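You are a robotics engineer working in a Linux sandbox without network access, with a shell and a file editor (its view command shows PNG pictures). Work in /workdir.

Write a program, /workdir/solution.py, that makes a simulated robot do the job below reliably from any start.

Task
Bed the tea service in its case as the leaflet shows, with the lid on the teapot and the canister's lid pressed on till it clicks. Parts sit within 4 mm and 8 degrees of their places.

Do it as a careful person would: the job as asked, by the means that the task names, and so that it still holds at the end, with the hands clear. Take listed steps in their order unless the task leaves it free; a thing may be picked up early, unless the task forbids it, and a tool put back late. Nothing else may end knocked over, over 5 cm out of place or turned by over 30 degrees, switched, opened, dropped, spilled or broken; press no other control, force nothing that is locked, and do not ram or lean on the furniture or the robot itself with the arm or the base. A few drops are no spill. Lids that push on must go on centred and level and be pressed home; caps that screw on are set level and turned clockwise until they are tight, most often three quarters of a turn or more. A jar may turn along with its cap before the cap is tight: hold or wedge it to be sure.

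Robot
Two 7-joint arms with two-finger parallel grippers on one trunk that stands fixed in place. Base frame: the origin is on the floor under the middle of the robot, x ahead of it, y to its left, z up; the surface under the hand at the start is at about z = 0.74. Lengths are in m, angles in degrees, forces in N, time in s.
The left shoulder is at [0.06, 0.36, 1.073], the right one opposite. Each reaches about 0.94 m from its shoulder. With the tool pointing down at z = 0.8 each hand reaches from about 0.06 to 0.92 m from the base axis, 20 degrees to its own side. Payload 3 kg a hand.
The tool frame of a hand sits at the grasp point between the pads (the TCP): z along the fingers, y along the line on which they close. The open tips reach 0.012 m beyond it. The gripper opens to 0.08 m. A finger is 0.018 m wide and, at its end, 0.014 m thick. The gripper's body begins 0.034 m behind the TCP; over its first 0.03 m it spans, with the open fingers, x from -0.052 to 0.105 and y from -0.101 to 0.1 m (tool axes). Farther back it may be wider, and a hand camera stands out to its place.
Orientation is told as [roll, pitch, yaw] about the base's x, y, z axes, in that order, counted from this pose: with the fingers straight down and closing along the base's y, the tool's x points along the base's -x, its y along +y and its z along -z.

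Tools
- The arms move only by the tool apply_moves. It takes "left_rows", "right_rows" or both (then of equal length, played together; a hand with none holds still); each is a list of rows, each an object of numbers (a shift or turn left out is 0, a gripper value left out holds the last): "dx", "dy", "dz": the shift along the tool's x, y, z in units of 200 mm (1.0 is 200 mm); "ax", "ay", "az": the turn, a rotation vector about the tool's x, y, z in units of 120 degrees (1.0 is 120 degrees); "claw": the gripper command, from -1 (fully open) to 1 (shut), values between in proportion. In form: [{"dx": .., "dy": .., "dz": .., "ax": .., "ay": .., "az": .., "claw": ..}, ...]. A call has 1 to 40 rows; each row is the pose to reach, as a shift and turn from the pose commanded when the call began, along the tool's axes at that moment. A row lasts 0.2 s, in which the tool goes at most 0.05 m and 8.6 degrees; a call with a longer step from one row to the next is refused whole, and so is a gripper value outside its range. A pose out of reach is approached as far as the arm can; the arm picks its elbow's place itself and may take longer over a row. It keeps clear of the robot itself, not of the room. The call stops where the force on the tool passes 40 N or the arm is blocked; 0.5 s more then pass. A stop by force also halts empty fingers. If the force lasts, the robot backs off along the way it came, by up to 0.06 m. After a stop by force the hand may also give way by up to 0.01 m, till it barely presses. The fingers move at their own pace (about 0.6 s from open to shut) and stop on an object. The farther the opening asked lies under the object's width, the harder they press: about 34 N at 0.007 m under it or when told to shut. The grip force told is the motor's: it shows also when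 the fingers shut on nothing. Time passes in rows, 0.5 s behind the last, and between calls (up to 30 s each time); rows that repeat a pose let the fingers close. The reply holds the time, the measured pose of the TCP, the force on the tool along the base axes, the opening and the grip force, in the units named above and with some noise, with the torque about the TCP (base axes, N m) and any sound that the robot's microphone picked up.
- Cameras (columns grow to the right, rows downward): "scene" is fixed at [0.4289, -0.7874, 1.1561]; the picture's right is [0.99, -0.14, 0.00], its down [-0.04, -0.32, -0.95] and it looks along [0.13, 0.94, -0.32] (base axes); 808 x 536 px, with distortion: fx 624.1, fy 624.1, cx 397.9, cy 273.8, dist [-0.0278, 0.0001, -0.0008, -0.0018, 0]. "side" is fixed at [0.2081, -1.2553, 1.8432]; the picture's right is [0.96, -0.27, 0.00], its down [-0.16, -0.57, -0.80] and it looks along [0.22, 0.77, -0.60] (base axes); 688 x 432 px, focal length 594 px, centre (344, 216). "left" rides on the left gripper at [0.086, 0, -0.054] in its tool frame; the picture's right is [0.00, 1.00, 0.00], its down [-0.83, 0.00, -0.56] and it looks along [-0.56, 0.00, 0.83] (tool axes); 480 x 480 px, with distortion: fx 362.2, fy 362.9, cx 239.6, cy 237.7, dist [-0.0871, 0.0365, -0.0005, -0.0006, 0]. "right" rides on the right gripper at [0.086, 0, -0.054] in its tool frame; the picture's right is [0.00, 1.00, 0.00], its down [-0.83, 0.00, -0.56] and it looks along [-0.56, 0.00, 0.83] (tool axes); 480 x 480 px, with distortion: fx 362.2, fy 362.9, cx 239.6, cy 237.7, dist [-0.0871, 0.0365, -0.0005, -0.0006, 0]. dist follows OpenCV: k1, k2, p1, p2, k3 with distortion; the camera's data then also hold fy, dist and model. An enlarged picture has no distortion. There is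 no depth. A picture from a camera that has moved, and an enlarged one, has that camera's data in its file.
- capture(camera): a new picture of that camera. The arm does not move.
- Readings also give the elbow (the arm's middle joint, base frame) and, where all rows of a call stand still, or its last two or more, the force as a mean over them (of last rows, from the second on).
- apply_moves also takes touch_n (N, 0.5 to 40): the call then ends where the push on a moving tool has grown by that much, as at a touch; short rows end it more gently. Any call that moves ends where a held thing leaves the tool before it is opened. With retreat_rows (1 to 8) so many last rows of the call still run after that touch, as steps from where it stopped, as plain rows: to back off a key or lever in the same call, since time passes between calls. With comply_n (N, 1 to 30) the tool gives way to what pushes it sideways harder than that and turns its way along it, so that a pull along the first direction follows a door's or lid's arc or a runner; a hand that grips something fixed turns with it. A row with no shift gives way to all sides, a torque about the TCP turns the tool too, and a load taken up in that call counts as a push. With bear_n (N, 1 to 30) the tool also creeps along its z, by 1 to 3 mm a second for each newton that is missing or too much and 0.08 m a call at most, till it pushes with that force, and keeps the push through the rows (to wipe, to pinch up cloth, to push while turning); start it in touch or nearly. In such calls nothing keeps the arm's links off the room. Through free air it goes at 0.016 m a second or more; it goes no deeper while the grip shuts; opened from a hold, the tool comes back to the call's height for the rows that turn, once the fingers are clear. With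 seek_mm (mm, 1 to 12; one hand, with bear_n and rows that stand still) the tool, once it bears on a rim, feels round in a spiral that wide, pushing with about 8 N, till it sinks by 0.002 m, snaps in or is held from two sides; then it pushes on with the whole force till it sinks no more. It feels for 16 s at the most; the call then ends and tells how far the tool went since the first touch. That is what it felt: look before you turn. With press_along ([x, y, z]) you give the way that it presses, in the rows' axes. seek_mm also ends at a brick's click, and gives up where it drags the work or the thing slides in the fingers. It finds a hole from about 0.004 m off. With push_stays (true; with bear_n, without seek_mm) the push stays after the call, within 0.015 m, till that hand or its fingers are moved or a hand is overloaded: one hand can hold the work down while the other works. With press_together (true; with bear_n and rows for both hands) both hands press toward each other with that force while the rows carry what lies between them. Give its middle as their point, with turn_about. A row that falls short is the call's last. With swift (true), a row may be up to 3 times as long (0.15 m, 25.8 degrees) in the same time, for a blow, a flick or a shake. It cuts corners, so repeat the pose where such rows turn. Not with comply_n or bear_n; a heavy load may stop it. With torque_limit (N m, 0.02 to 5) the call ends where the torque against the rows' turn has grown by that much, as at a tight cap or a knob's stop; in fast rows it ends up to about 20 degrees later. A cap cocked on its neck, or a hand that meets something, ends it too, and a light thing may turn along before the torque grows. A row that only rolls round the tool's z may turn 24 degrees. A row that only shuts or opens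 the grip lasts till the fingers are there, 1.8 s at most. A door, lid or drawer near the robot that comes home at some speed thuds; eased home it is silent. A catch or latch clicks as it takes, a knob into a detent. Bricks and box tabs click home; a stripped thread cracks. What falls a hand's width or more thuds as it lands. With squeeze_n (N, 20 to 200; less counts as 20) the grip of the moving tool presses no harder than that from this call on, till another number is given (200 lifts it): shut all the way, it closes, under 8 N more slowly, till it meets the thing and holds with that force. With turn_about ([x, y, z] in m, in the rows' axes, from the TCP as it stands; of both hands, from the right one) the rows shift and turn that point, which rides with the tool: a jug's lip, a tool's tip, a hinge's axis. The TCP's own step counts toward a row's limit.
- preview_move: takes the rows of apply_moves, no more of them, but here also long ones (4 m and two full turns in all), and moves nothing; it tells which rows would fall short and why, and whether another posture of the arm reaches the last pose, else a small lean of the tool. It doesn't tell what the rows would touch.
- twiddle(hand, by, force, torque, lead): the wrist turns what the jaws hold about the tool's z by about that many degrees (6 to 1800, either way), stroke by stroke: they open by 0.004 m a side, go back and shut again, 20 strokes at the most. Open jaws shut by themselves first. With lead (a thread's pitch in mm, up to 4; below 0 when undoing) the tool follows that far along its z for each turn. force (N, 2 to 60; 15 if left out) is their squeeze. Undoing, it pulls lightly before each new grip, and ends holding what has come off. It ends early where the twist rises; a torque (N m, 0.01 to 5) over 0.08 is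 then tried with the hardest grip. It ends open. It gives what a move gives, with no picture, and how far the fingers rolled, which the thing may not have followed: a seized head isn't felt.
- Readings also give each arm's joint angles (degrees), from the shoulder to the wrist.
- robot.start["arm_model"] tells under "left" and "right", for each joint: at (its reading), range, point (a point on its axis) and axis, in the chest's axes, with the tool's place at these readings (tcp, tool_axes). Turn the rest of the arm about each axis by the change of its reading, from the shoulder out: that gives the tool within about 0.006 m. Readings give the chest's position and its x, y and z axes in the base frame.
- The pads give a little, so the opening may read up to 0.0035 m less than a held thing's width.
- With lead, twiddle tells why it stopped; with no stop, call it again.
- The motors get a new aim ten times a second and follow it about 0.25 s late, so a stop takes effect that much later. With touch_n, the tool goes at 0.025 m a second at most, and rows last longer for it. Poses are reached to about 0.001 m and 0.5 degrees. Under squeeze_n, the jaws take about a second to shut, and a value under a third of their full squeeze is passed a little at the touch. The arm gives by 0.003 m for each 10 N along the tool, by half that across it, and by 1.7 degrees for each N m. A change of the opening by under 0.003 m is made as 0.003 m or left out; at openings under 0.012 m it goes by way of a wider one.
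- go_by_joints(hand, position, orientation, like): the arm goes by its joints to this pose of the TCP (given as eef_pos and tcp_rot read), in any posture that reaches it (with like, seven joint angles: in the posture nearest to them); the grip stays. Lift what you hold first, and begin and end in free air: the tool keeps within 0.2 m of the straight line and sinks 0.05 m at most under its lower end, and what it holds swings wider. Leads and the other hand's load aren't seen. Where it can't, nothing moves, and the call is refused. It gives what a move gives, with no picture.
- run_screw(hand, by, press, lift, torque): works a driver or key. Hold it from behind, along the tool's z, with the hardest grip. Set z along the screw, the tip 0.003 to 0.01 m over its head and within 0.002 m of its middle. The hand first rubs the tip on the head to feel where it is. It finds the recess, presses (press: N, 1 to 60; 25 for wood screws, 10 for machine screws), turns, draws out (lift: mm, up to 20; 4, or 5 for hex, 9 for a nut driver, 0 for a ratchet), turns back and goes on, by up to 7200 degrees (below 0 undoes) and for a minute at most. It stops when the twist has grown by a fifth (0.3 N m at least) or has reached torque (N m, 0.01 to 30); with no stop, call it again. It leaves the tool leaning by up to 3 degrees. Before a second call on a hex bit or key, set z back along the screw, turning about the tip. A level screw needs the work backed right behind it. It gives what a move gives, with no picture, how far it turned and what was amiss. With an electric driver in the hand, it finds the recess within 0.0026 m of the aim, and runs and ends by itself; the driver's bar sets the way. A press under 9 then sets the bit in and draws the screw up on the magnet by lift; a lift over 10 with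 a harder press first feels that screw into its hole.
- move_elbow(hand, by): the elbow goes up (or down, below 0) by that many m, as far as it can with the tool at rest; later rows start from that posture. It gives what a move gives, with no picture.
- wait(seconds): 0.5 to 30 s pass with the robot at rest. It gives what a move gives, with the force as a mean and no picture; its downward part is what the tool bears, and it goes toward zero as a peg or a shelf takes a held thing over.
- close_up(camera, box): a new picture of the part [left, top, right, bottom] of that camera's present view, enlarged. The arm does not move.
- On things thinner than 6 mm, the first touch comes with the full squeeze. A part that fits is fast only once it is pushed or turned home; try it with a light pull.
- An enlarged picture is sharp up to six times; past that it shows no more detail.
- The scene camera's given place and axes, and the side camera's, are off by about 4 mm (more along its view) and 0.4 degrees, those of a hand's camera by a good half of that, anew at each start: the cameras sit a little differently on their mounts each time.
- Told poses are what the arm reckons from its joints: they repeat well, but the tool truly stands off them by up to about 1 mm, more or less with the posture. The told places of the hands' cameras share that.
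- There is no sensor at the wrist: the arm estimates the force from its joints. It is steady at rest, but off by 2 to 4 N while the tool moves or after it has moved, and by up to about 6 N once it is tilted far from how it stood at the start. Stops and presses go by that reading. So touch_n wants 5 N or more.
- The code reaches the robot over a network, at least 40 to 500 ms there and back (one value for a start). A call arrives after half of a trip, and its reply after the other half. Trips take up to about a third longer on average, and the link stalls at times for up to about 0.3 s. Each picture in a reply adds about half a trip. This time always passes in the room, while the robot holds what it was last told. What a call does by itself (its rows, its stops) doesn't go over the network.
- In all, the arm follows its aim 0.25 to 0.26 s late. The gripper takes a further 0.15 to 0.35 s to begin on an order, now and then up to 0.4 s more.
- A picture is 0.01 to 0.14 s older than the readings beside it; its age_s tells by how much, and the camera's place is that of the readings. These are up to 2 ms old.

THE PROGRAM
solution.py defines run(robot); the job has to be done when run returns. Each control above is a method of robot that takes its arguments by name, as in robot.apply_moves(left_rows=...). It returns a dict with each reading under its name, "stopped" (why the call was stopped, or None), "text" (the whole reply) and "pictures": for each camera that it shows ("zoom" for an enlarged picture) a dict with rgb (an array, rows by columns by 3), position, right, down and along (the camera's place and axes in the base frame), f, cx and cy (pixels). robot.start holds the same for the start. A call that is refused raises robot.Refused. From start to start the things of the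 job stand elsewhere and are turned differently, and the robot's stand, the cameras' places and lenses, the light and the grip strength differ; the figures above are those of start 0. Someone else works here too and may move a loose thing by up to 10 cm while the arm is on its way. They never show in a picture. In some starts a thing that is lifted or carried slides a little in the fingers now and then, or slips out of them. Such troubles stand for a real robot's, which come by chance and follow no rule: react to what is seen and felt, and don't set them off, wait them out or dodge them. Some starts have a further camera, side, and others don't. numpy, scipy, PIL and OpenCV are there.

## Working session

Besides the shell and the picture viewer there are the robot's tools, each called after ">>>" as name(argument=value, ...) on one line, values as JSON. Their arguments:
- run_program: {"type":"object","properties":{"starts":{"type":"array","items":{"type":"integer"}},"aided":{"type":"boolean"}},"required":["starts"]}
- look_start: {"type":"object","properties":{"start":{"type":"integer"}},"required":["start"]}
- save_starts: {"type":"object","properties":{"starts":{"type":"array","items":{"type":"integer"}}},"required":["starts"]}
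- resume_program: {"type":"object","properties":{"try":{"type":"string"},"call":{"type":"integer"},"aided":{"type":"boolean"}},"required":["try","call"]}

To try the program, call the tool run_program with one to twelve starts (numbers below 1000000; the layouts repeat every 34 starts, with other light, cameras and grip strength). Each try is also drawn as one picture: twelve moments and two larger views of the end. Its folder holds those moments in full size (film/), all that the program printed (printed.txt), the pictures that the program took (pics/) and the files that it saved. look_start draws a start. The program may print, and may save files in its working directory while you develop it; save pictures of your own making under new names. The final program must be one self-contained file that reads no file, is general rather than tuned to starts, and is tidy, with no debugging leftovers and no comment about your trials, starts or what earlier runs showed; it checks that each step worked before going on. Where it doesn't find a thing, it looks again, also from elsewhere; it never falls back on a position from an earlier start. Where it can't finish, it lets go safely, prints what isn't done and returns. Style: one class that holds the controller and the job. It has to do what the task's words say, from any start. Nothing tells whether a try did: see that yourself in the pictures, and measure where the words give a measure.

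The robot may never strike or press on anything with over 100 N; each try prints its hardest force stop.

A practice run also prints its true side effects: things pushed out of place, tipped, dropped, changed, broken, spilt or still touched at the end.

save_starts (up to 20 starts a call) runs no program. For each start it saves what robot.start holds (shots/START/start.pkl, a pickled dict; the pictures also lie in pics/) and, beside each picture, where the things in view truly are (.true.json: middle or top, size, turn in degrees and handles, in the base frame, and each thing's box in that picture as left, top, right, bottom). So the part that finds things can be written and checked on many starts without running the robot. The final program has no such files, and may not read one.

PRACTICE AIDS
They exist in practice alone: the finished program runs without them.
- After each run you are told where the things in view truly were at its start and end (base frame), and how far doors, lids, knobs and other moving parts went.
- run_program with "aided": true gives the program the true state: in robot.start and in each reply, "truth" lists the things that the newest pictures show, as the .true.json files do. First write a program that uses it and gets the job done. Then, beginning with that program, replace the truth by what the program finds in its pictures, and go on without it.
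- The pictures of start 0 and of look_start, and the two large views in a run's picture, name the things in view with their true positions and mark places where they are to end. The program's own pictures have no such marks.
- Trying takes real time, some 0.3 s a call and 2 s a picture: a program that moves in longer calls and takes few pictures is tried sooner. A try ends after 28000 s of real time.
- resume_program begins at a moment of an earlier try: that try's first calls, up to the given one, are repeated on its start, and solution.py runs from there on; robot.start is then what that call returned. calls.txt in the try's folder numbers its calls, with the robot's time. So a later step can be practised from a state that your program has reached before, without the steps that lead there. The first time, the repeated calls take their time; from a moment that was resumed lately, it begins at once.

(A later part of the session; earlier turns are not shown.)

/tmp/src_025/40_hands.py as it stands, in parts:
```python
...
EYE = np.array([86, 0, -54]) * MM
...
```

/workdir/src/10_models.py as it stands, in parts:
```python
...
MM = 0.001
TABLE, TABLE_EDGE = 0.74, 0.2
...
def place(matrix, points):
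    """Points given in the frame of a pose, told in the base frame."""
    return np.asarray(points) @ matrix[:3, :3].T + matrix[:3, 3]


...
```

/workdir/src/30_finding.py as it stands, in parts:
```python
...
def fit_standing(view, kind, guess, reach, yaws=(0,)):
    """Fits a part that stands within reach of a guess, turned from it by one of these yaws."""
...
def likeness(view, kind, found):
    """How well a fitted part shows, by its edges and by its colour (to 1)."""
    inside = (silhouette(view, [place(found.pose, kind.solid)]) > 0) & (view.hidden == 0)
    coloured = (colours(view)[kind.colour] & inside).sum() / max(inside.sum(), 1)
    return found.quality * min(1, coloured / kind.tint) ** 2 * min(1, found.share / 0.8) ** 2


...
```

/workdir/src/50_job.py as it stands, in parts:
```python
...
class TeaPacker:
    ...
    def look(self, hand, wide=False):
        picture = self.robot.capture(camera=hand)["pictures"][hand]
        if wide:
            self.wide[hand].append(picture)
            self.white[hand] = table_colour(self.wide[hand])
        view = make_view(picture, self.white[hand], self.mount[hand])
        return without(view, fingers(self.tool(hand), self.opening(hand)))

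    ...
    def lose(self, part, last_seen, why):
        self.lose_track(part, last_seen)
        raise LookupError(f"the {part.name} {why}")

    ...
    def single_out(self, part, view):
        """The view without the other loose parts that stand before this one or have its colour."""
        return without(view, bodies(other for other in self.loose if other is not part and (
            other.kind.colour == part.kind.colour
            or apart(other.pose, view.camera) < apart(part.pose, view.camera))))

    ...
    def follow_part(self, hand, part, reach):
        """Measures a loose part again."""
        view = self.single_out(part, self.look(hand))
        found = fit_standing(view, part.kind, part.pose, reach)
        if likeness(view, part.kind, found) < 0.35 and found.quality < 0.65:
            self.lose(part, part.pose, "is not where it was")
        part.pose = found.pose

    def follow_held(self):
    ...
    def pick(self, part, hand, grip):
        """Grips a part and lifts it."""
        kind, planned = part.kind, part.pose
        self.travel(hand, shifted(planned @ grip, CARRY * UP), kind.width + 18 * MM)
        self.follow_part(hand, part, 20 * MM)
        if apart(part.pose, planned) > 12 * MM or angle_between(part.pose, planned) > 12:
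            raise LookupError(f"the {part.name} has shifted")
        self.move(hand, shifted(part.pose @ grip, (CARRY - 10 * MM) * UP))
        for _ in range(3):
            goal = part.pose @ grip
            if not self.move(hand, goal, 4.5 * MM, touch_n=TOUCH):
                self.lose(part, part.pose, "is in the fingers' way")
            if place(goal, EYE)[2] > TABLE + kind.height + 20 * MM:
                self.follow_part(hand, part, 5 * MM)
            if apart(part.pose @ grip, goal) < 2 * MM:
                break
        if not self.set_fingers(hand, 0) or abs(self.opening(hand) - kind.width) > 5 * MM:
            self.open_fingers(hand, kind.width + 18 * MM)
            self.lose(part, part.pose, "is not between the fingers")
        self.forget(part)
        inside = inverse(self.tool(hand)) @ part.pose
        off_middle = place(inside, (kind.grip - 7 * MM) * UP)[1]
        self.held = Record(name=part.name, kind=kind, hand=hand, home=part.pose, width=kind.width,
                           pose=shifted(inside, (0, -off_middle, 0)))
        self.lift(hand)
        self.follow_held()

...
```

```bash
cd /workdir && grep -n "follow_part" src/*.py && python - <<'E'
p='src/50_job.py'
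s=open(p).read()
old='''        """Measures a loose part again."""
        view = self.single_out(part, self.look(hand))
        found = fit_standing(view, part.kind, part.pose, reach)
        if likeness(view, part.kind, found) < 0.35 and found.quality < 0.65:
            self.lose(part, part.pose, "is not where it was")
        part.pose = found.pose
'''
new='''        """Measures a loose part again; False if it does not show there."""
        view = self.single_out(part, self.look(hand))
        found = fit_standing(view, part.kind, part.pose, reach)
        if likeness(view, part.kind, found) < 0.35 and found.quality < 0.65:
            return False
        part.pose = found.pose
        return True
'''
assert old in s
s=s.replace(old,new)
old='''        self.follow_part(hand, part, 20 * MM)
        if apart'''
new='''        if not self.follow_part(hand, part, 20 * MM):
            self.lose(part, part.pose, "is not where it was")
        if apart'''
assert old in s
s=s.replace(old,new)
old='''            if place(goal, EYE)[2] > TABLE + kind.height + 20 * MM:
                self.follow_part(hand, part, 5 * MM)
'''
new='''            in_sight = place(goal, EYE)[2] > TABLE + kind.height + 20 * MM
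            if in_sight and not self.follow_part(hand, part, 5 * MM) and not kind.tilt:
                self.lose(part, part.pose, "is not where it was")
'''
assert old in s
s=s.replace(old,new)
open(p,'w').write(s)
E
grep -n "follow_part" src/*.py tools/hook.py; tools/build.sh; cat tools/hook.py | head -80
```

```text
src/50_job.py:338:    def follow_part(self, hand, part, reach):
src/50_job.py:516:        self.follow_part(hand, part, 20 * MM)
src/50_job.py:525:                self.follow_part(hand, part, 5 * MM)
src/50_job.py:338:    def follow_part(self, hand, part, reach):
src/50_job.py:517:        if not self.follow_part(hand, part, 20 * MM):
src/50_job.py:527:            if in_sight and not self.follow_part(hand, part, 5 * MM) and not kind.tilt:
tools/hook.py:63:_wrap('follow_part', lambda s, r, h, p, *a: f"#{_view_no[0]-1} True " + _last(1))
1637 solution.py


# ======== development hook
import pickle, time, traceback
LOG = []
_view_no = [0]
def _fmt(m): return f"{np.round(m[:3,3]*1000,1).tolist()} y{yaw_of(m):.1f} t{tilt_of(m):.1f}"
def _kname(kind):
    return next((n for n, k in SHAPES.items() if k.edges is kind.edges or any(f is kind for f in FALLEN[n])), 'case')
def _tag(kind): return _kname(kind) + (f'@{kind.tilt}' if kind.tilt else '')
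def _wrap(name, show):
    old = getattr(TeaPacker, name)
    def new(self, *a, **k):
        LOG.append(('enter', name, [x for x in a if isinstance(x, (str, int, float))]))
        r = old(self, *a, **k)
        try: t = show(self, r, *a, **k)
        except Exception as e: t = 'LOGERR ' + repr(e)
        if t is not None: print(f"{self.reading['t']:.0f} {name}: {t}")
        return r
    setattr(TeaPacker, name, new)
_TN = {'teapot': 'clay teapot', 'teapot lid': 'clay teapot lid', 'pitcher': 'celadon pitcher', 'canister': 'sealed tea canister', 'canister lid': 'tea canister lid', 'scoop': 'bamboo scoop', 'white cup': 'tasting cup', 'green cup': 'tasting cup', 'case': 'tea service case'}
_truth = [[]]
def _err(kind, at):
    T = [t for t in _truth[0] if t['name'] == _TN[_kname(kind)]]
    if not T: return ''
    c = place(at, [0, 0, T[0]['size'][2] / 2] if not kind.tilt else (kind.solid.min(0) + kind.solid.max(0)) / 2); t = min(T, key=lambda t: np.linalg.norm(c - t['centre']))
    return f" ERR{np.round((c - t['centre'])*1000,1).tolist()} tt{t['tilt']}" + (f" dy{wrap(yaw_of(at)-t['yaw']):.0f}" if kind.period else '')
_fit = fit
_fits = []
def fit(view, kind, guess, spread, *a, **k):
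    r = _fit(view, kind, guess, spread, *a, **k)
    _fits.append((kind, r, guess))
    LOG.append(('fit', getattr(view, 'no', -1), _tag(kind), guess, r.pose, r.quality, tuple(spread)))
    return r
def _last(n=1):
    k, r, g = max(_fits[-n:], key=lambda f: f[1].quality)
    return f"{_tag(k)} q{r.quality:.2f} sh{r.share:.2f} d{np.round((r.pose-g)[:3,3]*1000,1).tolist()} t{tilt_of(r.pose):.1f}" + _err(k, r.pose)
def _look(self, hand, wide=False, _old=TeaPacker.look):
    cap = self.robot.capture
    class Tap:
        def __getattr__(s, n): return getattr(rob, n)
        def capture(s, **k):
            r = cap(**k); box.append(r); return r
    rob, box = self.robot, []
    self.robot = Tap()
    try: v = _old(self, hand, wide)
    finally: self.robot = rob
    _truth[0] = box[0].get('truth', [])
    v.no = _view_no[0]; _view_no[0] += 1
    p = dict(box[0]['pictures'][hand]); p['rgb'] = cv2.imencode('.png', p['rgb'])[1]
    LOG.append(('look', v.no, hand, p, self.white[hand], self.mount[hand], self.tool(hand), self.opening(hand), _truth[0], self.reading['t']))
    return v
TeaPacker.look = _look
def _play(self, r, hand, path, opening=None, **k):
    R = self.reading
    extra = [l for l in R['text'].split('\n') if l and not l.startswith(('left_', 'right_', 'chest', 't:', 'left joints', 'right joints', 'stopped: None'))]
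    LOG.append(('play', hand, path[-1] if path else None, self.tool(hand), k, {x: y for x, y in R.items() if x not in ('pictures', 'arm_model')}))
    if not r or 'bear_n' in k or any('heard' in l for l in extra):
        return f"{hand} ok={r} miss{np.round((self.tool(hand)-path[-1])[:3,3]*1000,1).tolist()} F{R[hand+'_wrist_force']} w{self.opening(hand)} {k} {' '.join(extra)[:260]}"
_wrap('play', _play)
_wrap('take_stock', lambda s, r, v: f"{r} views{len(v)} case {s.case is not None and _fmt(s.case)} leaflet {s.leaflet is not None and _fmt(s.leaflet)} " + ' '.join(f"{_tag(p.kind)}:{p.score:.2f}" for p in s.loose) + f" missing {s.missing()}")
_wrap('calibrate', lambda s, r, h: f"{h} {np.round(s.mount[h][:3,3]*1000,1).tolist()} {np.round(Rotation.from_matrix(s.mount[h][:3,:3]).as_rotvec(degrees=True),2).tolist()} case {_fmt(s.case)} q{[round(f[1].quality,2) for f in _fits[-3:]]}")
_wrap('follow_part', lambda s, r, h, p, *a: f"#{_view_no[0]-1} True " + _last(1))
_wrap('read_heading', lambda s, r, p: f"#{_view_no[0]-1} lead {_fits[-1][1].lead:.2f}" + _err(p.kind, p.pose))
_fit_held = fit_held
_held = [None]
def fit_held(view, kind, tool, inside):
    n = len(LOG); r = _fit_held(view, kind, tool, inside); del LOG[n:]
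    LOG.append(('fit', getattr(view, 'no', -1), _tag(kind), tool @ inside, r.pose, r.quality, 'held'))
    _held[0] = (r, tool, inside); return r
def _true_in(kind, tool):
    T = [t for t in _truth[0] if t['name'] == _TN[_kname(kind)]]
    if not T: return ''
    t = min(T, key=lambda t: np.linalg.norm(tool[:3, 3] - t['centre']))
    return f" TRUEIN{np.round(place(inverse(tool), t['centre'])*1000).tolist()}"
_wrap('follow_held', lambda s, r: f"#{_view_no[0]-1} {_held[0][0].quality > .5} {s.held.name} q{_held[0][0].quality:.2f} t{tilt_of(_held[0][0].pose):.1f} chg{np.round((inverse(_held[0][1]) @ _held[0][0].pose - _held[0][2])[:3,3]*1000,1).tolist()}{_err(s.held.kind, s.tool(s.held.hand) @ s.held.pose)}{_true_in(s.held.kind, s.tool(s.held.hand))} w{s.opening(s.held.hand)}")
_wrap('follow_case', lambda s, r, *a: f"#{_view_no[0]-1} {_fits[-1][1].quality > .6} " + _last())
_wrap('follow_bedded', lambda s, r, v, step: f"#{_view_no[0]-1} {r} " + _last())
_wrap('plan', lambda s, r, p, step: f"== step {step} {_tag(p.kind)} at {_fmt(p.pose)} -> " + (f"{r.hand} cost {r.cost:.1f} polar {np.round(to_polar(r.hand, p.pose @ r.grip),2).tolist()} spot {r.spot is not None and _fmt(r.spot)}" if r else 'None'))
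_wrap('look_again', lambda s, r: f"#{_view_no[0]-1} missing {s.missing()} last {s.loose and hasattr(s.loose[-1], 'score') and (_tag(s.loose[-1].kind), round(float(s.loose[-1].score), 2), _fmt(s.loose[-1].pose), _err(s.loose[-1].kind, s.loose[-1].pose))}")
```

```bash
cd /workdir && cat src/20_vision.py src/30_finding.py
```

```text
# ---------------------------------------------------------------- pictures

def table_colour(pictures):
    """The table's colour for one camera: the commonest tint of its wide pictures."""
    pixels = np.vstack([cv2.blur(p["rgb"], (5, 5))[:320:4, ::4].reshape(-1, 3)
                        for p in pictures]) + 4.0
    tints = np.log(pixels[:, [0, 2]] / pixels[:, [1]])
    near = np.abs(tints - (0.07, -0.14)).max(axis=1) < 0.25
    for limit in (0.06, 0.03):
        near = np.abs(tints - np.median(tints[near], axis=0)).max(axis=1) < limit
    red, blue = np.exp(np.median(tints[near], axis=0))
    return np.array([red, 1.0, blue], np.float32)


def make_view(picture, white, mount=np.eye(4)):
    """A picture balanced on the table's colour; mount corrects the camera's told pose."""
    u, _, v = np.linalg.svd(np.c_[picture["right"], picture["down"], picture["along"]])
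    told = pose(picture["position"], u @ v)
    rgb = cv2.GaussianBlur((picture["rgb"].astype(np.float32) + 4) / white, (0, 0), 0.7)
    return Record(rgb=rgb, told=told, camera=told @ mount,
                  focal=np.array([picture["f"], picture.get("fy", picture["f"])]),
                  middle=np.array([picture["cx"], picture["cy"]]),
                  dist=np.array(picture.get("dist", np.zeros(5)), float),
                  hidden=np.zeros(rgb.shape[:2], np.uint8))


def project(view, points, camera=None):
    local = place(inverse(view.camera if camera is None else camera), points)
    x, y = (np.clip(local[..., i] / np.maximum(local[..., 2], MM), -2, 2) for i in (0, 1))
    k1, k2, p1, p2, k3 = view.dist
    r = x * x + y * y
    gain = 1 + r * (k1 + r * (k2 + r * k3))
    bent = (x * gain + 2 * p1 * x * y + p2 * (r + 2 * x * x),
            y * gain + 2 * p2 * x * y + p1 * (r + 2 * y * y))
    return np.stack(bent, axis=-1) * view.focal + view.middle


def point_at(view, pixel, z, near=None):
    """Where the ray through a pixel meets the height z. A flat ray tells that poorly,
    so it is not followed far from a point that is known to be near."""
    plain = ((np.array(pixel, float) - view.middle) / view.focal).reshape(1, 1, 2)
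    ray = np.r_[cv2.undistortPoints(plain, np.eye(3), view.dist)[0, 0], 1]
    ray, point = view.camera[:3, :3] @ unit(ray), view.camera[:3, 3]
    if near is not None:
        point = point + ray * np.linalg.norm(near - point)
    point = point + ray * (z - point[2]) * ray[2] / max(ray[2] ** 2, 0.1)
    return np.r_[point[:2], z]


def scale_at(view, point):
    """Pixels to a metre at this point."""
    return view.focal[0] / max(place(inverse(view.camera), point)[2], 0.03)


def sample(image, pixels):
    pixels = pixels.astype(np.float32)
    return cv2.remap(image, pixels[..., 0], pixels[..., 1], cv2.INTER_LINEAR,
                     borderMode=cv2.BORDER_REPLICATE)


def shows(view, pixels):
    """Which of these pixels are in the picture and not hidden."""
    size = np.array(view.hidden.shape[::-1])
    index = np.clip(np.round(pixels), 0, size - 1).astype(int)
    inside = ((pixels >= 3) & (pixels <= size - 4)).all(axis=-1)
    return inside & (view.hidden[index[..., 1], index[..., 0]] == 0)


def silhouette(view, solids, margin=0):
    mask = np.zeros_like(view.hidden)
    for points in solids:
        hull = cv2.convexHull(np.round(project(view, points)).astype(np.int32))
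        cv2.fillConvexPoly(mask, hull, 1)
    return cv2.dilate(mask, np.ones((2 * margin + 1,) * 2, np.uint8))


def without(view, solids):
    """The same view with these bodies masked out."""
    return Record(**{**vars(view), "hidden": view.hidden | silhouette(view, solids, 3)})


def solids_of(kind, at):
    """The convex bodies that make up a part."""
    limbs = [(middle[:, None] + block(*[(-4, 4)] * 3)).reshape(-1, 3) for middle, _ in kind.tubes]
    return [place(at, body) for body in [kind.solid] + limbs]


def bodies(parts):
    return [body for part in parts for body in solids_of(part.kind, part.pose)]


def colours(view):
    """Masks of the colours that the things are told apart by."""
    if not hasattr(view, "colours"):
        log = np.log(cv2.GaussianBlur(view.rgb, (0, 0), 1.0))
        red, blue = log[..., 0] - log[..., 1], log[..., 2] - log[..., 1]
        reddish = red + 0.3 * blue > 0.16
        level = cv2.dilate(log[..., 1], np.ones((3, 3), np.uint8))
        yellow = (blue < -0.2) & ~reddish
        bright = np.percentile(level[yellow], 70) - 0.45 if yellow.any() else 0
        white = (blue > 0.04) & (blue < 0.25) & (red > -0.14) & (red < 0.02)
        view.colours = {"red": reddish, "green": (red < -0.11) & (blue < 0.1), "yellow": yellow,
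                        "white": white, "red or white": reddish | white, "gold": blue < -0.4,
                        "tan": (blue < -0.15) & (red + 0.3 * blue > 0.05),
                        "foam": yellow & (blue < -0.45) & (log[..., 1] > bright)}
    return view.colours


# ---------------------------------------------------------------- fitting shapes to edges

def contour(pixels, solid):
    """Points along the silhouette of a convex body, and the way it runs there."""
    corners = cv2.convexHull(pixels, returnPoints=False)[:, 0]
    corners = np.r_[corners, corners[0]]
    run = np.r_[0, np.cumsum(np.linalg.norm(np.diff(pixels[corners], axis=0), axis=1))]
    spots = (np.arange(48) + 0.5) / 48 * run[-1]
    points, ahead, behind = (
        np.c_[tuple(np.interp(spots + step, run, c) for c in solid[corners].T)]
        for step in (0, run[-1] / 200, -run[-1] / 200))
    return points, unit(ahead - behind)


def outline_edges(view, kind, at):
    """Edge points along the silhouette of a part, in the part's frame."""
    eye, lines, hulls = place(inverse(at), view.camera[:3, 3]), [], []
    for piece in kind.pieces:
        pixels = np.float32(project(view, place(at, piece)))
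        points, along = contour(pixels, piece)
        outward = unit(np.cross(along, eye - points))
        outward *= np.sign(np.sum(outward * (points - piece.mean(axis=0)), axis=1))[:, None]
        lines.append((points, outward, along))
        hulls.append(cv2.convexHull(pixels))
    for (middle, radius), side in itertools.product(kind.tubes, (-1, 1)):
        along = unit(np.gradient(middle, axis=0))
        outward = side * unit(np.cross(along, eye - middle))
        lines.append((middle + outward * radius[:, None], outward, along))
    found = []
    for number, (points, outward, along) in enumerate(lines):
        free = points[:, 2] < kind.belly
        for other, hull in enumerate(hulls):
            if other != number:
                depths = [cv2.pointPolygonTest(hull, tuple(map(float, pixel)), True)
                          for pixel in project(view, place(at, points))]
                free &= np.array(depths) < (-1.5 if other < number else 1.5)
        found.append(edge(points / MM, outward, along, kind.outline, eye - points)[free])
    return np.vstack(found)


def edges_in_view(view, kind, at):
    """The edge points that should show: their pixels, normals and contrasts."""
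    edges = kind.edges
    if kind.outline is not None:
        edges = np.vstack([edges, outline_edges(view, kind, at)])
    points, outward, along, contrast, facing = np.split(edges, 5, axis=1)
    sight = unit(place(inverse(at), view.camera[:3, 3]) - points)
    pixels, beside, ahead = project(view, place(at, [points, points + outward * 0.1 * MM,
                                                     points + along * 0.1 * MM]))
    normal = unit((ahead - pixels)[:, ::-1] * (1, -1))
    normal *= np.sign(np.sum(normal * (beside - pixels), axis=1))[:, None]
    faced = (np.sum(sight * unit(facing), axis=1) > 0.15) & (points[:, 2] > kind.sunk)
    keep = faced & shows(view, pixels)
    return Record(points=points[keep], pixels=pixels[keep], normal=normal[keep],
                  contrast=contrast[keep], share=keep.sum() / max(faced.sum(), 1))


def contrast_of(change, edges):
    """How much of the contrast that each edge point expects lies in these changes of colour."""
    either = 0.7 * np.linalg.norm(change - 0.4 * change.mean(axis=2, keepdims=True), axis=2)
    return np.where(edges.contrast.any(axis=1)[:, None],
                    np.einsum("psc,pc->ps", change, edges.contrast), either)


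def seek_edges(view, edges, span):
    """How far along its normal each edge point really lies, and how strong it is there."""
    steps = np.arange(-round(span) - 2, round(span) + 2.1, 0.5)
    tangent = edges.normal[:, None, ::-1] * (1, -1)
    pixels = edges.pixels[:, None] + steps[:, None] * edges.normal[:, None]
    rgb = sum(sample(view.rgb, pixels + side * tangent) for side in (-1, 0, 1))
    slope = contrast_of((rgb[:, 4:] - rgb[:, :-4]) / rgb.mean(axis=(1, 2))[:, None, None], edges)
    steps = steps[2:-2]
    peak = (slope[:, 1:-1] >= slope[:, 2:]) & (slope[:, 1:-1] >= slope[:, :-2])
    liking = peak * slope[:, 1:-1] / (1 + (steps[1:-1] / span) ** 2)
    best, rows = liking.argmax(axis=1) + 1, np.arange(len(slope))
    before, strength, after = (slope[rows, best + i] for i in (-1, 0, 1))
    between = 0.25 * (after - before) / np.maximum(2 * strength - before - after, 1e-6)
    return steps[best] + np.clip(between, -0.5, 0.5), strength * (liking.max(axis=1) > 0)


def nudged(at, change, axes, pivot):
    """A pose shifted (mm) and turned (degrees) along the given axes about a point."""
    about = pose(pivot + axes @ change[:3] * MM, turn(axes @ change[3:]))
    return about @ shifted(at, -pivot)


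def fit(view, kind, guess, spread, span=4 * MM, axes=np.eye(3)):
    """Fits a shape to the picture. spread tells how far the guess may be off in each of
    its six freedoms; quality is the share of the shape's edges that are then met."""
    pivot = place(guess, kind.grip * UP)
    scale = scale_at(view, pivot)
    change, at = np.zeros(6), guess
    fine = max(0.5 * MM * scale, 1.3)
    for reach in np.r_[np.geomspace(max(span * scale, 2 * fine), 2 * fine, 5), 2 * fine]:
        edges = edges_in_view(view, kind, at)
        if len(edges.points) < 12:
            return Record(pose=guess, quality=0.0, support=0.0, share=0.0)
        offset, strength = seek_edges(view, edges, reach)
        trust = np.clip(strength / 0.08, 0, 1) * (strength > 0.02)
        moved = project(view, [place(nudged(guess, change + 0.01 * step, axes, pivot), edges.points)
                               for step in np.eye(6)])
        slopes = np.sum((moved - edges.pixels) * edges.normal, axis=2).T / 0.01
        miss, noise = offset, max(reach / 3, 0.5 * fine)
        for loosely in (3, 1.5, 1, 1):
            weight = trust / (1 + (miss / (noise * loosely)) ** 2) ** 2 / (3 * noise) ** 2
            stiff = 1 / np.square(spread)
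            step = np.linalg.solve(slopes.T * weight @ slopes + np.diag(stiff),
                                   slopes.T @ (weight * offset) - stiff * change)
            miss = offset - slopes @ step
        change = change + step
        at = nudged(guess, change, axes, pivot)
    met = trust * (np.abs(miss) < fine)
    good = met > 0.5
    return Record(pose=at, quality=float(met.mean()), support=met.sum(), share=edges.share,
                  points=edges.points[good], normal=edges.normal[good],
                  pixels=(edges.pixels + offset[:, None] * edges.normal)[good])


def slide(view, kind, guess, reach):
    """Slides a shape over the picture, level and within reach, to where it fits best."""
    edges = edges_in_view(view, kind, guess)
    if len(edges.points) < 12:
        return -1.0, guess
    top = place(guess, kind.solid.mean(axis=0))
    scale = scale_at(view, top)
    step = max(min(reach / 8, 1.2 * MM) * scale, 1.0)
    line_up = np.arange(-round(reach * scale / step), round(reach * scale / step) + 1) * step
    shifts = np.array(list(itertools.product(line_up, line_up)))
    outer, inner = (sample(view.rgb, (edges.pixels + side * step * edges.normal)[:, None] + shifts)
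                    for side in (1.2, -1.2))
    change = contrast_of((outer - inner) / (outer + inner).mean(axis=2, keepdims=True), edges)
    scores = np.clip(change / 0.08, -1, 1).mean(axis=0)
    found = point_at(view, project(view, top) + shifts[scores.argmax()], top[2], top)
    return float(scores.max()), shifted(guess, found - top)



# ---------------------------------------------------------------- finding things

CONVINCING = 8
CELL = 4 * MM
MAP = np.mgrid[0.15:1.25:CELL, -0.65:0.75:CELL].transpose(1, 2, 0)


def top_map(views, colour, z):
    """The plane at height z from above: 1 where the colour shows, -1 where not, 0 if unseen."""
    total, seen = 0, 0
    for view in views:
        pixels = project(view, np.dstack([MAP, np.full(MAP.shape[:2], z)]))
        shown = shows(view, pixels)
        total = total + shown * (2 * sample(np.float32(colours(view)[colour]), pixels) - 1)
        seen = seen + shown
    return np.float32(total / np.maximum(seen, 1))


def search(views, kind, yaws):
    """Where on the table a large thing's pattern of colour fits best, and how well (to 1)."""
    maps = {z: top_map(views, kind.colour, TABLE + z) for z in set(kind.marks[:, 2])}
    weights = np.where(kind.marked, 0.5 / kind.marked.sum(), -0.5 / (~kind.marked).sum())
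    half = math.ceil(np.linalg.norm(kind.marks[:, :2], axis=1).max() / CELL)
    found = []
    for yaw in yaws:
        cells = np.round(place(upright(0, 0, 0, yaw), kind.marks)[:, :2] / CELL).astype(int) + half
        scores = 0
        for z, plane in maps.items():
            kernel, level = np.zeros((2 * half + 1,) * 2, np.float32), kind.marks[:, 2] == z
            np.add.at(kernel, tuple(cells[level].T), weights[level])
            scores = scores + cv2.filter2D(plane, -1, kernel, borderType=cv2.BORDER_CONSTANT)
        best = np.unravel_index(scores.argmax(), scores.shape)
        found.append((float(scores[best]), upright(*MAP[best], TABLE, yaw)))
    return max(found, key=lambda pair: pair[0])


def fit_limbs(view, kind, at):
    """Turns a part till its limbs cover the colour that shows beside its body.
    Also gives by how much this fits better than the other way round."""
    beside = (silhouette(view, [place(at, kind.solid)], 2) | view.hidden) == 0
    beside &= silhouette(view, [place(at, lathe([(56, 0), (56, kind.height / MM)]))]) > 0
    seen, scale = colours(view)[kind.colour] & beside, scale_at(view, place(at, kind.grip * UP))
    yaws, scores = np.arange(-180, 180, 3), []
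    for yaw in yaws:
        drawn = np.zeros_like(view.hidden)
        for middle, radius in kind.tubes:
            pixels = np.int32(np.round(project(view, place(at @ upright(0, 0, 0, yaw), middle))))
            cv2.polylines(drawn, [pixels], False, 1, math.ceil(2 * radius.mean() * scale))
        drawn = (drawn > 0) & beside
        scores.append((drawn & seen).sum() / max((drawn | seen).sum(), 1))
    if max(scores) < 0.3:
        return at, 0
    best = np.argmax(scores + 0.08 * (np.abs(yaws) < 20))
    lead = scores[best] - np.max(np.array(scores)[np.abs(wrap(yaws - yaws[best])) > 90])
    return at @ upright(0, 0, 0, yaws[best]), lead


def fit_standing(view, kind, guess, reach, yaws=(0,)):
    """Fits a part that stands within reach of a guess, turned from it by one of these yaws."""
    slid = [slide(view, kind, guess @ upright(0, 0, 0, yaw), reach) for yaw in yaws]
    guess, lead = max(slid, key=lambda pair: pair[0])[1], 0
    if kind.tubes:
        guess, lead = fit_limbs(view, kind, guess)
    lean = 4 if kind.tilt % 180 else 0.5
    found = fit(view, kind, guess, (5, 5, 1, lean, lean, 8 if kind.period else 0.01), 3 * MM)
    height = kind.grip if kind.tilt else kind.height
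    top = place(found.pose, height * UP)
    x, y, _ = point_at(view, project(view, top), guess[2, 3] + height, top)
    found.pose, found.lead = upright(x, y, guess[2, 3], yaw_of(found.pose)), lead
    return found


def likeness(view, kind, found):
    """How well a fitted part shows, by its edges and by its colour (to 1)."""
    inside = (silhouette(view, [place(found.pose, kind.solid)]) > 0) & (view.hidden == 0)
    coloured = (colours(view)[kind.colour] & inside).sum() / max(inside.sum(), 1)
    return found.quality * min(1, coloured / kind.tint) ** 2 * min(1, found.share / 0.8) ** 2


def spot_parts(view, name, kinds):
    """Where a part with one of these shapes may stand in this view, and how well it fits there."""
    mask = np.uint8(colours(view)[kinds[0].colour] & (view.hidden == 0))
    mask = cv2.morphologyEx(mask, cv2.MORPH_CLOSE, np.ones((5, 5), np.uint8))
    count, blobs, stats, middles = cv2.connectedComponentsWithStats(mask)
    for blob, kind in itertools.product(range(1, count), kinds):
        x, y, z = point_at(view, middles[blob], TABLE + 0.6 * kind.height)
        size = math.sqrt(stats[blob, cv2.CC_STAT_AREA]) / scale_at(view, (x, y, z))
        if 12 * MM < size < 80 * MM and 0.15 < x < 1.05:
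            yaws = range(0, kind.period or 1, 12)
            found = fit_standing(view, kind, upright(x, y, TABLE), 22 * MM, yaws)
            explained = silhouette(view, solids_of(kind, found.pose), 2)[blobs == blob].mean()
            yield Record(name=name, kind=kind, pose=found.pose,
                         score=likeness(view, kind, found) * explained)


def agreement(views, part):
    """How many edge points speak for a part, less those against it, in the views that show it."""
    fits = [(view, fit_standing(view, part.kind, part.pose, 4 * MM)) for view in views]
    votes = [(likeness(view, part.kind, found) - 0.5) * found.support / found.quality
             for view, found in fits if found.share > 0.6 and found.quality]
    return sum(votes) / max(len(votes), 1)


def find_lump(views, kind, case):
    """The middle of a part that lies anyhow on the case, x along its length, or None.
    It is known by the space that has its colour from several sides."""
    x, y, _ = np.moveaxis(place(inverse(case), np.dstack([MAP, 0 * MAP[..., 0]])), 2, 0)
    heights = TABLE + np.arange(FOAM + 2, FOAM + 60, 4) * MM
    votes = np.array([sum(top_map([view], kind.on_foam, z) for view in views) for z in heights])
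    lumps, count = ndimage.label((votes > 1.5) & (np.abs(x) < 0.175) & (np.abs(y) < 0.12))
    sizes = np.bincount(lumps.ravel())[1:]
    if not count or sizes.max() < 70:
        return None
    level, row, column = np.nonzero(lumps == sizes.argmax() + 1)
    (xx, xy), (_, yy) = np.cov(MAP[row, column].T)
    yaw = math.degrees(math.atan2(2 * xy, xx - yy)) / 2
    return upright(*MAP[row, column].mean(axis=0), heights[level].mean() - 4 * MM, yaw)


def find_flat(views, kinds, case, level):
    """Where to grip a round part that lies flat at this level of the case, or None.
    It is known by its edges."""
    parts = []
    for kind, x, y in itertools.product(kinds, range(-120, 121, 40), (-60, -20, 20, 60)):
        guess = case @ upright(x * MM, y * MM, level * MM)
        fits = [(view, fit_standing(view, kind, guess, 22 * MM)) for view in views[:2]]
        parts += [Record(kind=kind, pose=found.pose) for view, found in fits
                  if likeness(view, kind, found) > 0.5]
    best = max(parts, key=lambda part: agreement(views, part), default=None)
    if best is None or agreement(views, best) < CONVINCING:
        return None
    return shifted(best.pose, best.kind.height * UP)


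def fit_mount(sightings, case):
    """The camera's true place on its hand, and the case's, from fits in several views."""
    def poses(values):
        return (pose(values[:3] * MM, turn(values[3:6])),
                case @ upright(values[6] * MM, values[7] * MM, 0, values[8]))

    def misses(values):
        mount, at = poses(values)
        return np.concatenate([values[:6] / (3, 3, 3, 0.3, 0.3, 0.3)] + [
            np.sum((project(view, place(at, found.points), view.told @ mount) - found.pixels)
                   * found.normal, axis=1) * math.sqrt(30 / len(found.points))
            for view, found in sightings])

    values = least_squares(misses, np.zeros(9), diff_step=None, method="lm").x
    return *poses(values), float(np.sqrt(np.sum(misses(values)[6:] ** 2) / 30 / len(sightings)))


def best_fit(fits):
    return max(fits, key=lambda found: found.support)


def fit_held(view, kind, tool, inside):
    """Fits a part in the fingers, where it may have shifted, sunk or (less likely) swung."""
    guess, axes, yaw = tool @ inside, tool[:3, :3], 2 if kind.period else 0.01
    best = best_fit(fit(view, kind, start, (2, 2, 1.2, 0.5, 1, yaw), 1.5 * MM, axes)
                    for start in (guess, slide(view, kind, guess, 3.5 * MM)[1]))
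    if best.quality > 0.85:
        return best
    to_beat = 1.25 * best.support
    for swung, sunk in itertools.product((0, -10, 10), (-3, 0, 3, 6, 10)):
        start = nudged(guess, np.array([0, 0, sunk, 0, swung, 0]), axes, place(tool, 4 * MM * UP))
        found = fit(view, kind, slide(view, kind, start, 7 * MM)[1],
                    (2, 2, 2, 1, 5 if swung else 1, yaw), 1.5 * MM, axes)
        support = found.support * (0.8 if swung else 1)
        off_middle = place(inverse(tool) @ found.pose, (kind.grip - 7 * MM) * UP)[1]
        if support > to_beat and found.quality > 0.6 and abs(off_middle) < 2.5 * MM:
            best, to_beat = found, support
    return best
```

```bash
cd /workdir && cat src/40_hands.py; sed -n 310,322p src/50_job.py; ls; ls tries 2>/dev/null | tail -5
```

```text
# ---------------------------------------------------------------- the arms and hands

SIDES = {"left": 1, "right": -1}
DOWN = np.diag([-1.0, 1.0, -1.0])
EYE = np.array([86, 0, -54]) * MM
SIGHT = np.array([-0.5623, 0, 0.827])
TIP = 12.2 * MM
OPEN = 0.08
PITCHES = (0, 10, 20, 30, 40, -8, -16, -24, -30)
UNTWISTED = [-25, -20, -18, 146, -8, 54, -40]


def fingers(tool, opening):
    """The convex bodies that make up the two fingers."""
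    pieces = []
    for side in (-1, 1):
        y = side * opening / 2 / MM
        pieces += [block((-9.5, 9.5), (y, y + side * 15), (-9, 12.2)),
                   np.vstack([block((-10, 10), (y + side * 6, y + side * 15), (-6,)),
                              block((-11, 11), (y + side * 11, y + side * 28), (-30, -45))])]
    return [place(tool, body) for body in pieces]


def hand_points(opening):
    """Points on those faces of a hand that may meet things, in the tool's frame."""
    y = opening / 2 / MM
    half = np.vstack([block((-9, 0, 9), (y, y + 7, y + 14), (12.2,)),
                      block((-10, 0, 10), (y + 15,), (-6,)), block((-11, 0, 11), (y + 28,), (-30,)),
                      block((-20, 0, 20), range(0, 101, 10), (-34,)),
                      block((-32, 32), range(0, 101, 20), (-60,)),
                      block((-52,), (0, 20), (-60, -110)), block((98,), (0, 13), (-46,)),
                      block((78,), (0, 13), (-58,)), block((114,), (0, 13), (-66,)),
                      circle(55, -130, 12) * MM, circle(55, -210, 12) * MM])
    return np.vstack([half, half * (1, -1, 1)])


def column_gap(points, columns):
    """The least distance from points to upright cylinders (x, y, radius, top)."""
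    level = np.linalg.norm(points[:, None, :2] - columns[:, :2], axis=2) - columns[:, 2]
    return np.maximum(level, points[:, None, 2] - columns[:, 3]).min()


def tool_at(position, yaw, roll=0.0, pitch=0.0):
    """A tool pose whose camera looks along yaw; a pitch above 0 raises the camera."""
    return pose(position, turn(yaw * UP) @ turn((roll, pitch, 0)) @ DOWN)


def looking_at(point, distance, yaw, pitch):
    tool = tool_at(point, yaw, 0, pitch)
    return shifted(tool, -tool[:3, :3] @ (EYE + SIGHT * distance))


def shoulder(hand):
    return np.array([0.06, 0.36 * SIDES[hand], 1.073])


def to_polar(hand, tool):
    """Radius and bearing from the shoulder, height, the wrist's twist, roll and pitch."""
    x, y, _ = tool[:3, 3] - shoulder(hand)
    bearing, axes = math.degrees(math.atan2(y, x)), tool[:3, :3] @ DOWN
    yaw = yaw_of(axes)
    roll, pitch, _ = turn_of(turn(-yaw * UP) @ axes)
    twist = wrap(yaw - bearing + 45 * SIDES[hand])
    return np.array([math.hypot(x, y), bearing, tool[2, 3], twist, roll, pitch])


def from_polar(hand, values):
    radius, bearing, z, twist, roll, pitch = values
    x, y, _ = shoulder(hand) + turn(bearing * UP)[:, 0] * radius
    return tool_at((x, y, z), twist + bearing - 45 * SIDES[hand], roll, pitch)


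def stretch(hand, tool):
    """The distance from the shoulder to the wrist."""
    back = -tool[:3, 2]
    flange = tool[:3, 3] + 0.207 * back - shoulder(hand)
    return float(np.linalg.norm(flange - 0.088 * unit(flange - back * (flange @ back))))


def reaches(hand, tool):
    return 0.225 < stretch(hand, tool) < 0.711 and abs(to_polar(hand, tool)[3]) < 150


def straight(start, end, step):
    """Poses along a straight line, no farther apart than a step or than 8 degrees."""
    length = np.linalg.norm((end - start)[:3, 3])
    count = math.ceil(max(length / step, angle_between(start, end) / 8, 1))
    return [between(start, end, row / count) for row in range(1, count + 1)]


def swing(hand, start, end, step):
    """Poses along an arc about the shoulder, between two polar poses."""
    coarse = [from_polar(hand, values) for values in np.linspace(start, end, 9)]
    rows = max(max(np.linalg.norm(b[:3, 3] - a[:3, 3]) / step, angle_between(a, b) / 8)
               for a, b in zip(coarse, coarse[1:]))
    return [from_polar(hand, values)
            for values in np.linspace(start, end, math.ceil(8 * rows) + 1)[1:]]


def as_row(step):
    """A row of apply_moves from a pose in the tool's frame."""
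    values = np.r_[step[:3, 3] / 0.2, turn_of(step[:3, :3]) / 120]
    return dict(zip(("dx", "dy", "dz", "ax", "ay", "az"), values.tolist()))


def righting_pitch(kind, inside):
    """The hand's pitch at which a fallen part, held like this, would be upright."""
    x, _, z = inside[:3, :3] @ turn((0, -kind.tilt, 0)) @ UP
    return math.degrees(math.atan2(x, -z)) % 360


def grips_of(kind):
    """The ways to hold a part: the tool's pose in the part's frame, and its lean."""
    rolls = (0, -6, 6, -11, 11) if kind.period else (0,)
    for heading, roll, pitch in itertools.product(kind.headings, rolls, PITCHES):
        grip = tool_at(kind.grip * UP, heading, roll, pitch)
        dip = -place(grip, block((-9, 9), (0,), (TIP / MM,)))[:, 2].min() + kind.grip - TIP
        yield shifted(grip, dip * UP), math.hypot(roll, max(pitch, -1.8 * pitch))
        view = without(view, bodies(self.bedded_parts() + self.loose))
        found = fit(view, CASE, self.case, (2, 2, 1, 0.1, 0.1, 0.5), 3 * MM)
        if found.quality < 0.6:
            guess = slide(view, CASE, self.case, 12 * MM)[1]
            found = best_fit([found, fit(view, CASE, guess, (4, 4, 1, 0.1, 0.1, 3))])
        if found.quality > 0.6:
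            self.case = upright(*found.pose[:2, 3], TABLE, yaw_of(found.pose))
        elif found.share > 0.1:
            self.case_known = False
            raise LookupError("the case is not where it was")

    def single_out(self, part, view):
        """The view without the other loose parts that stand before this one or have its colour."""
pics
runs
shots
solution.py
src
start0
tools
view
```

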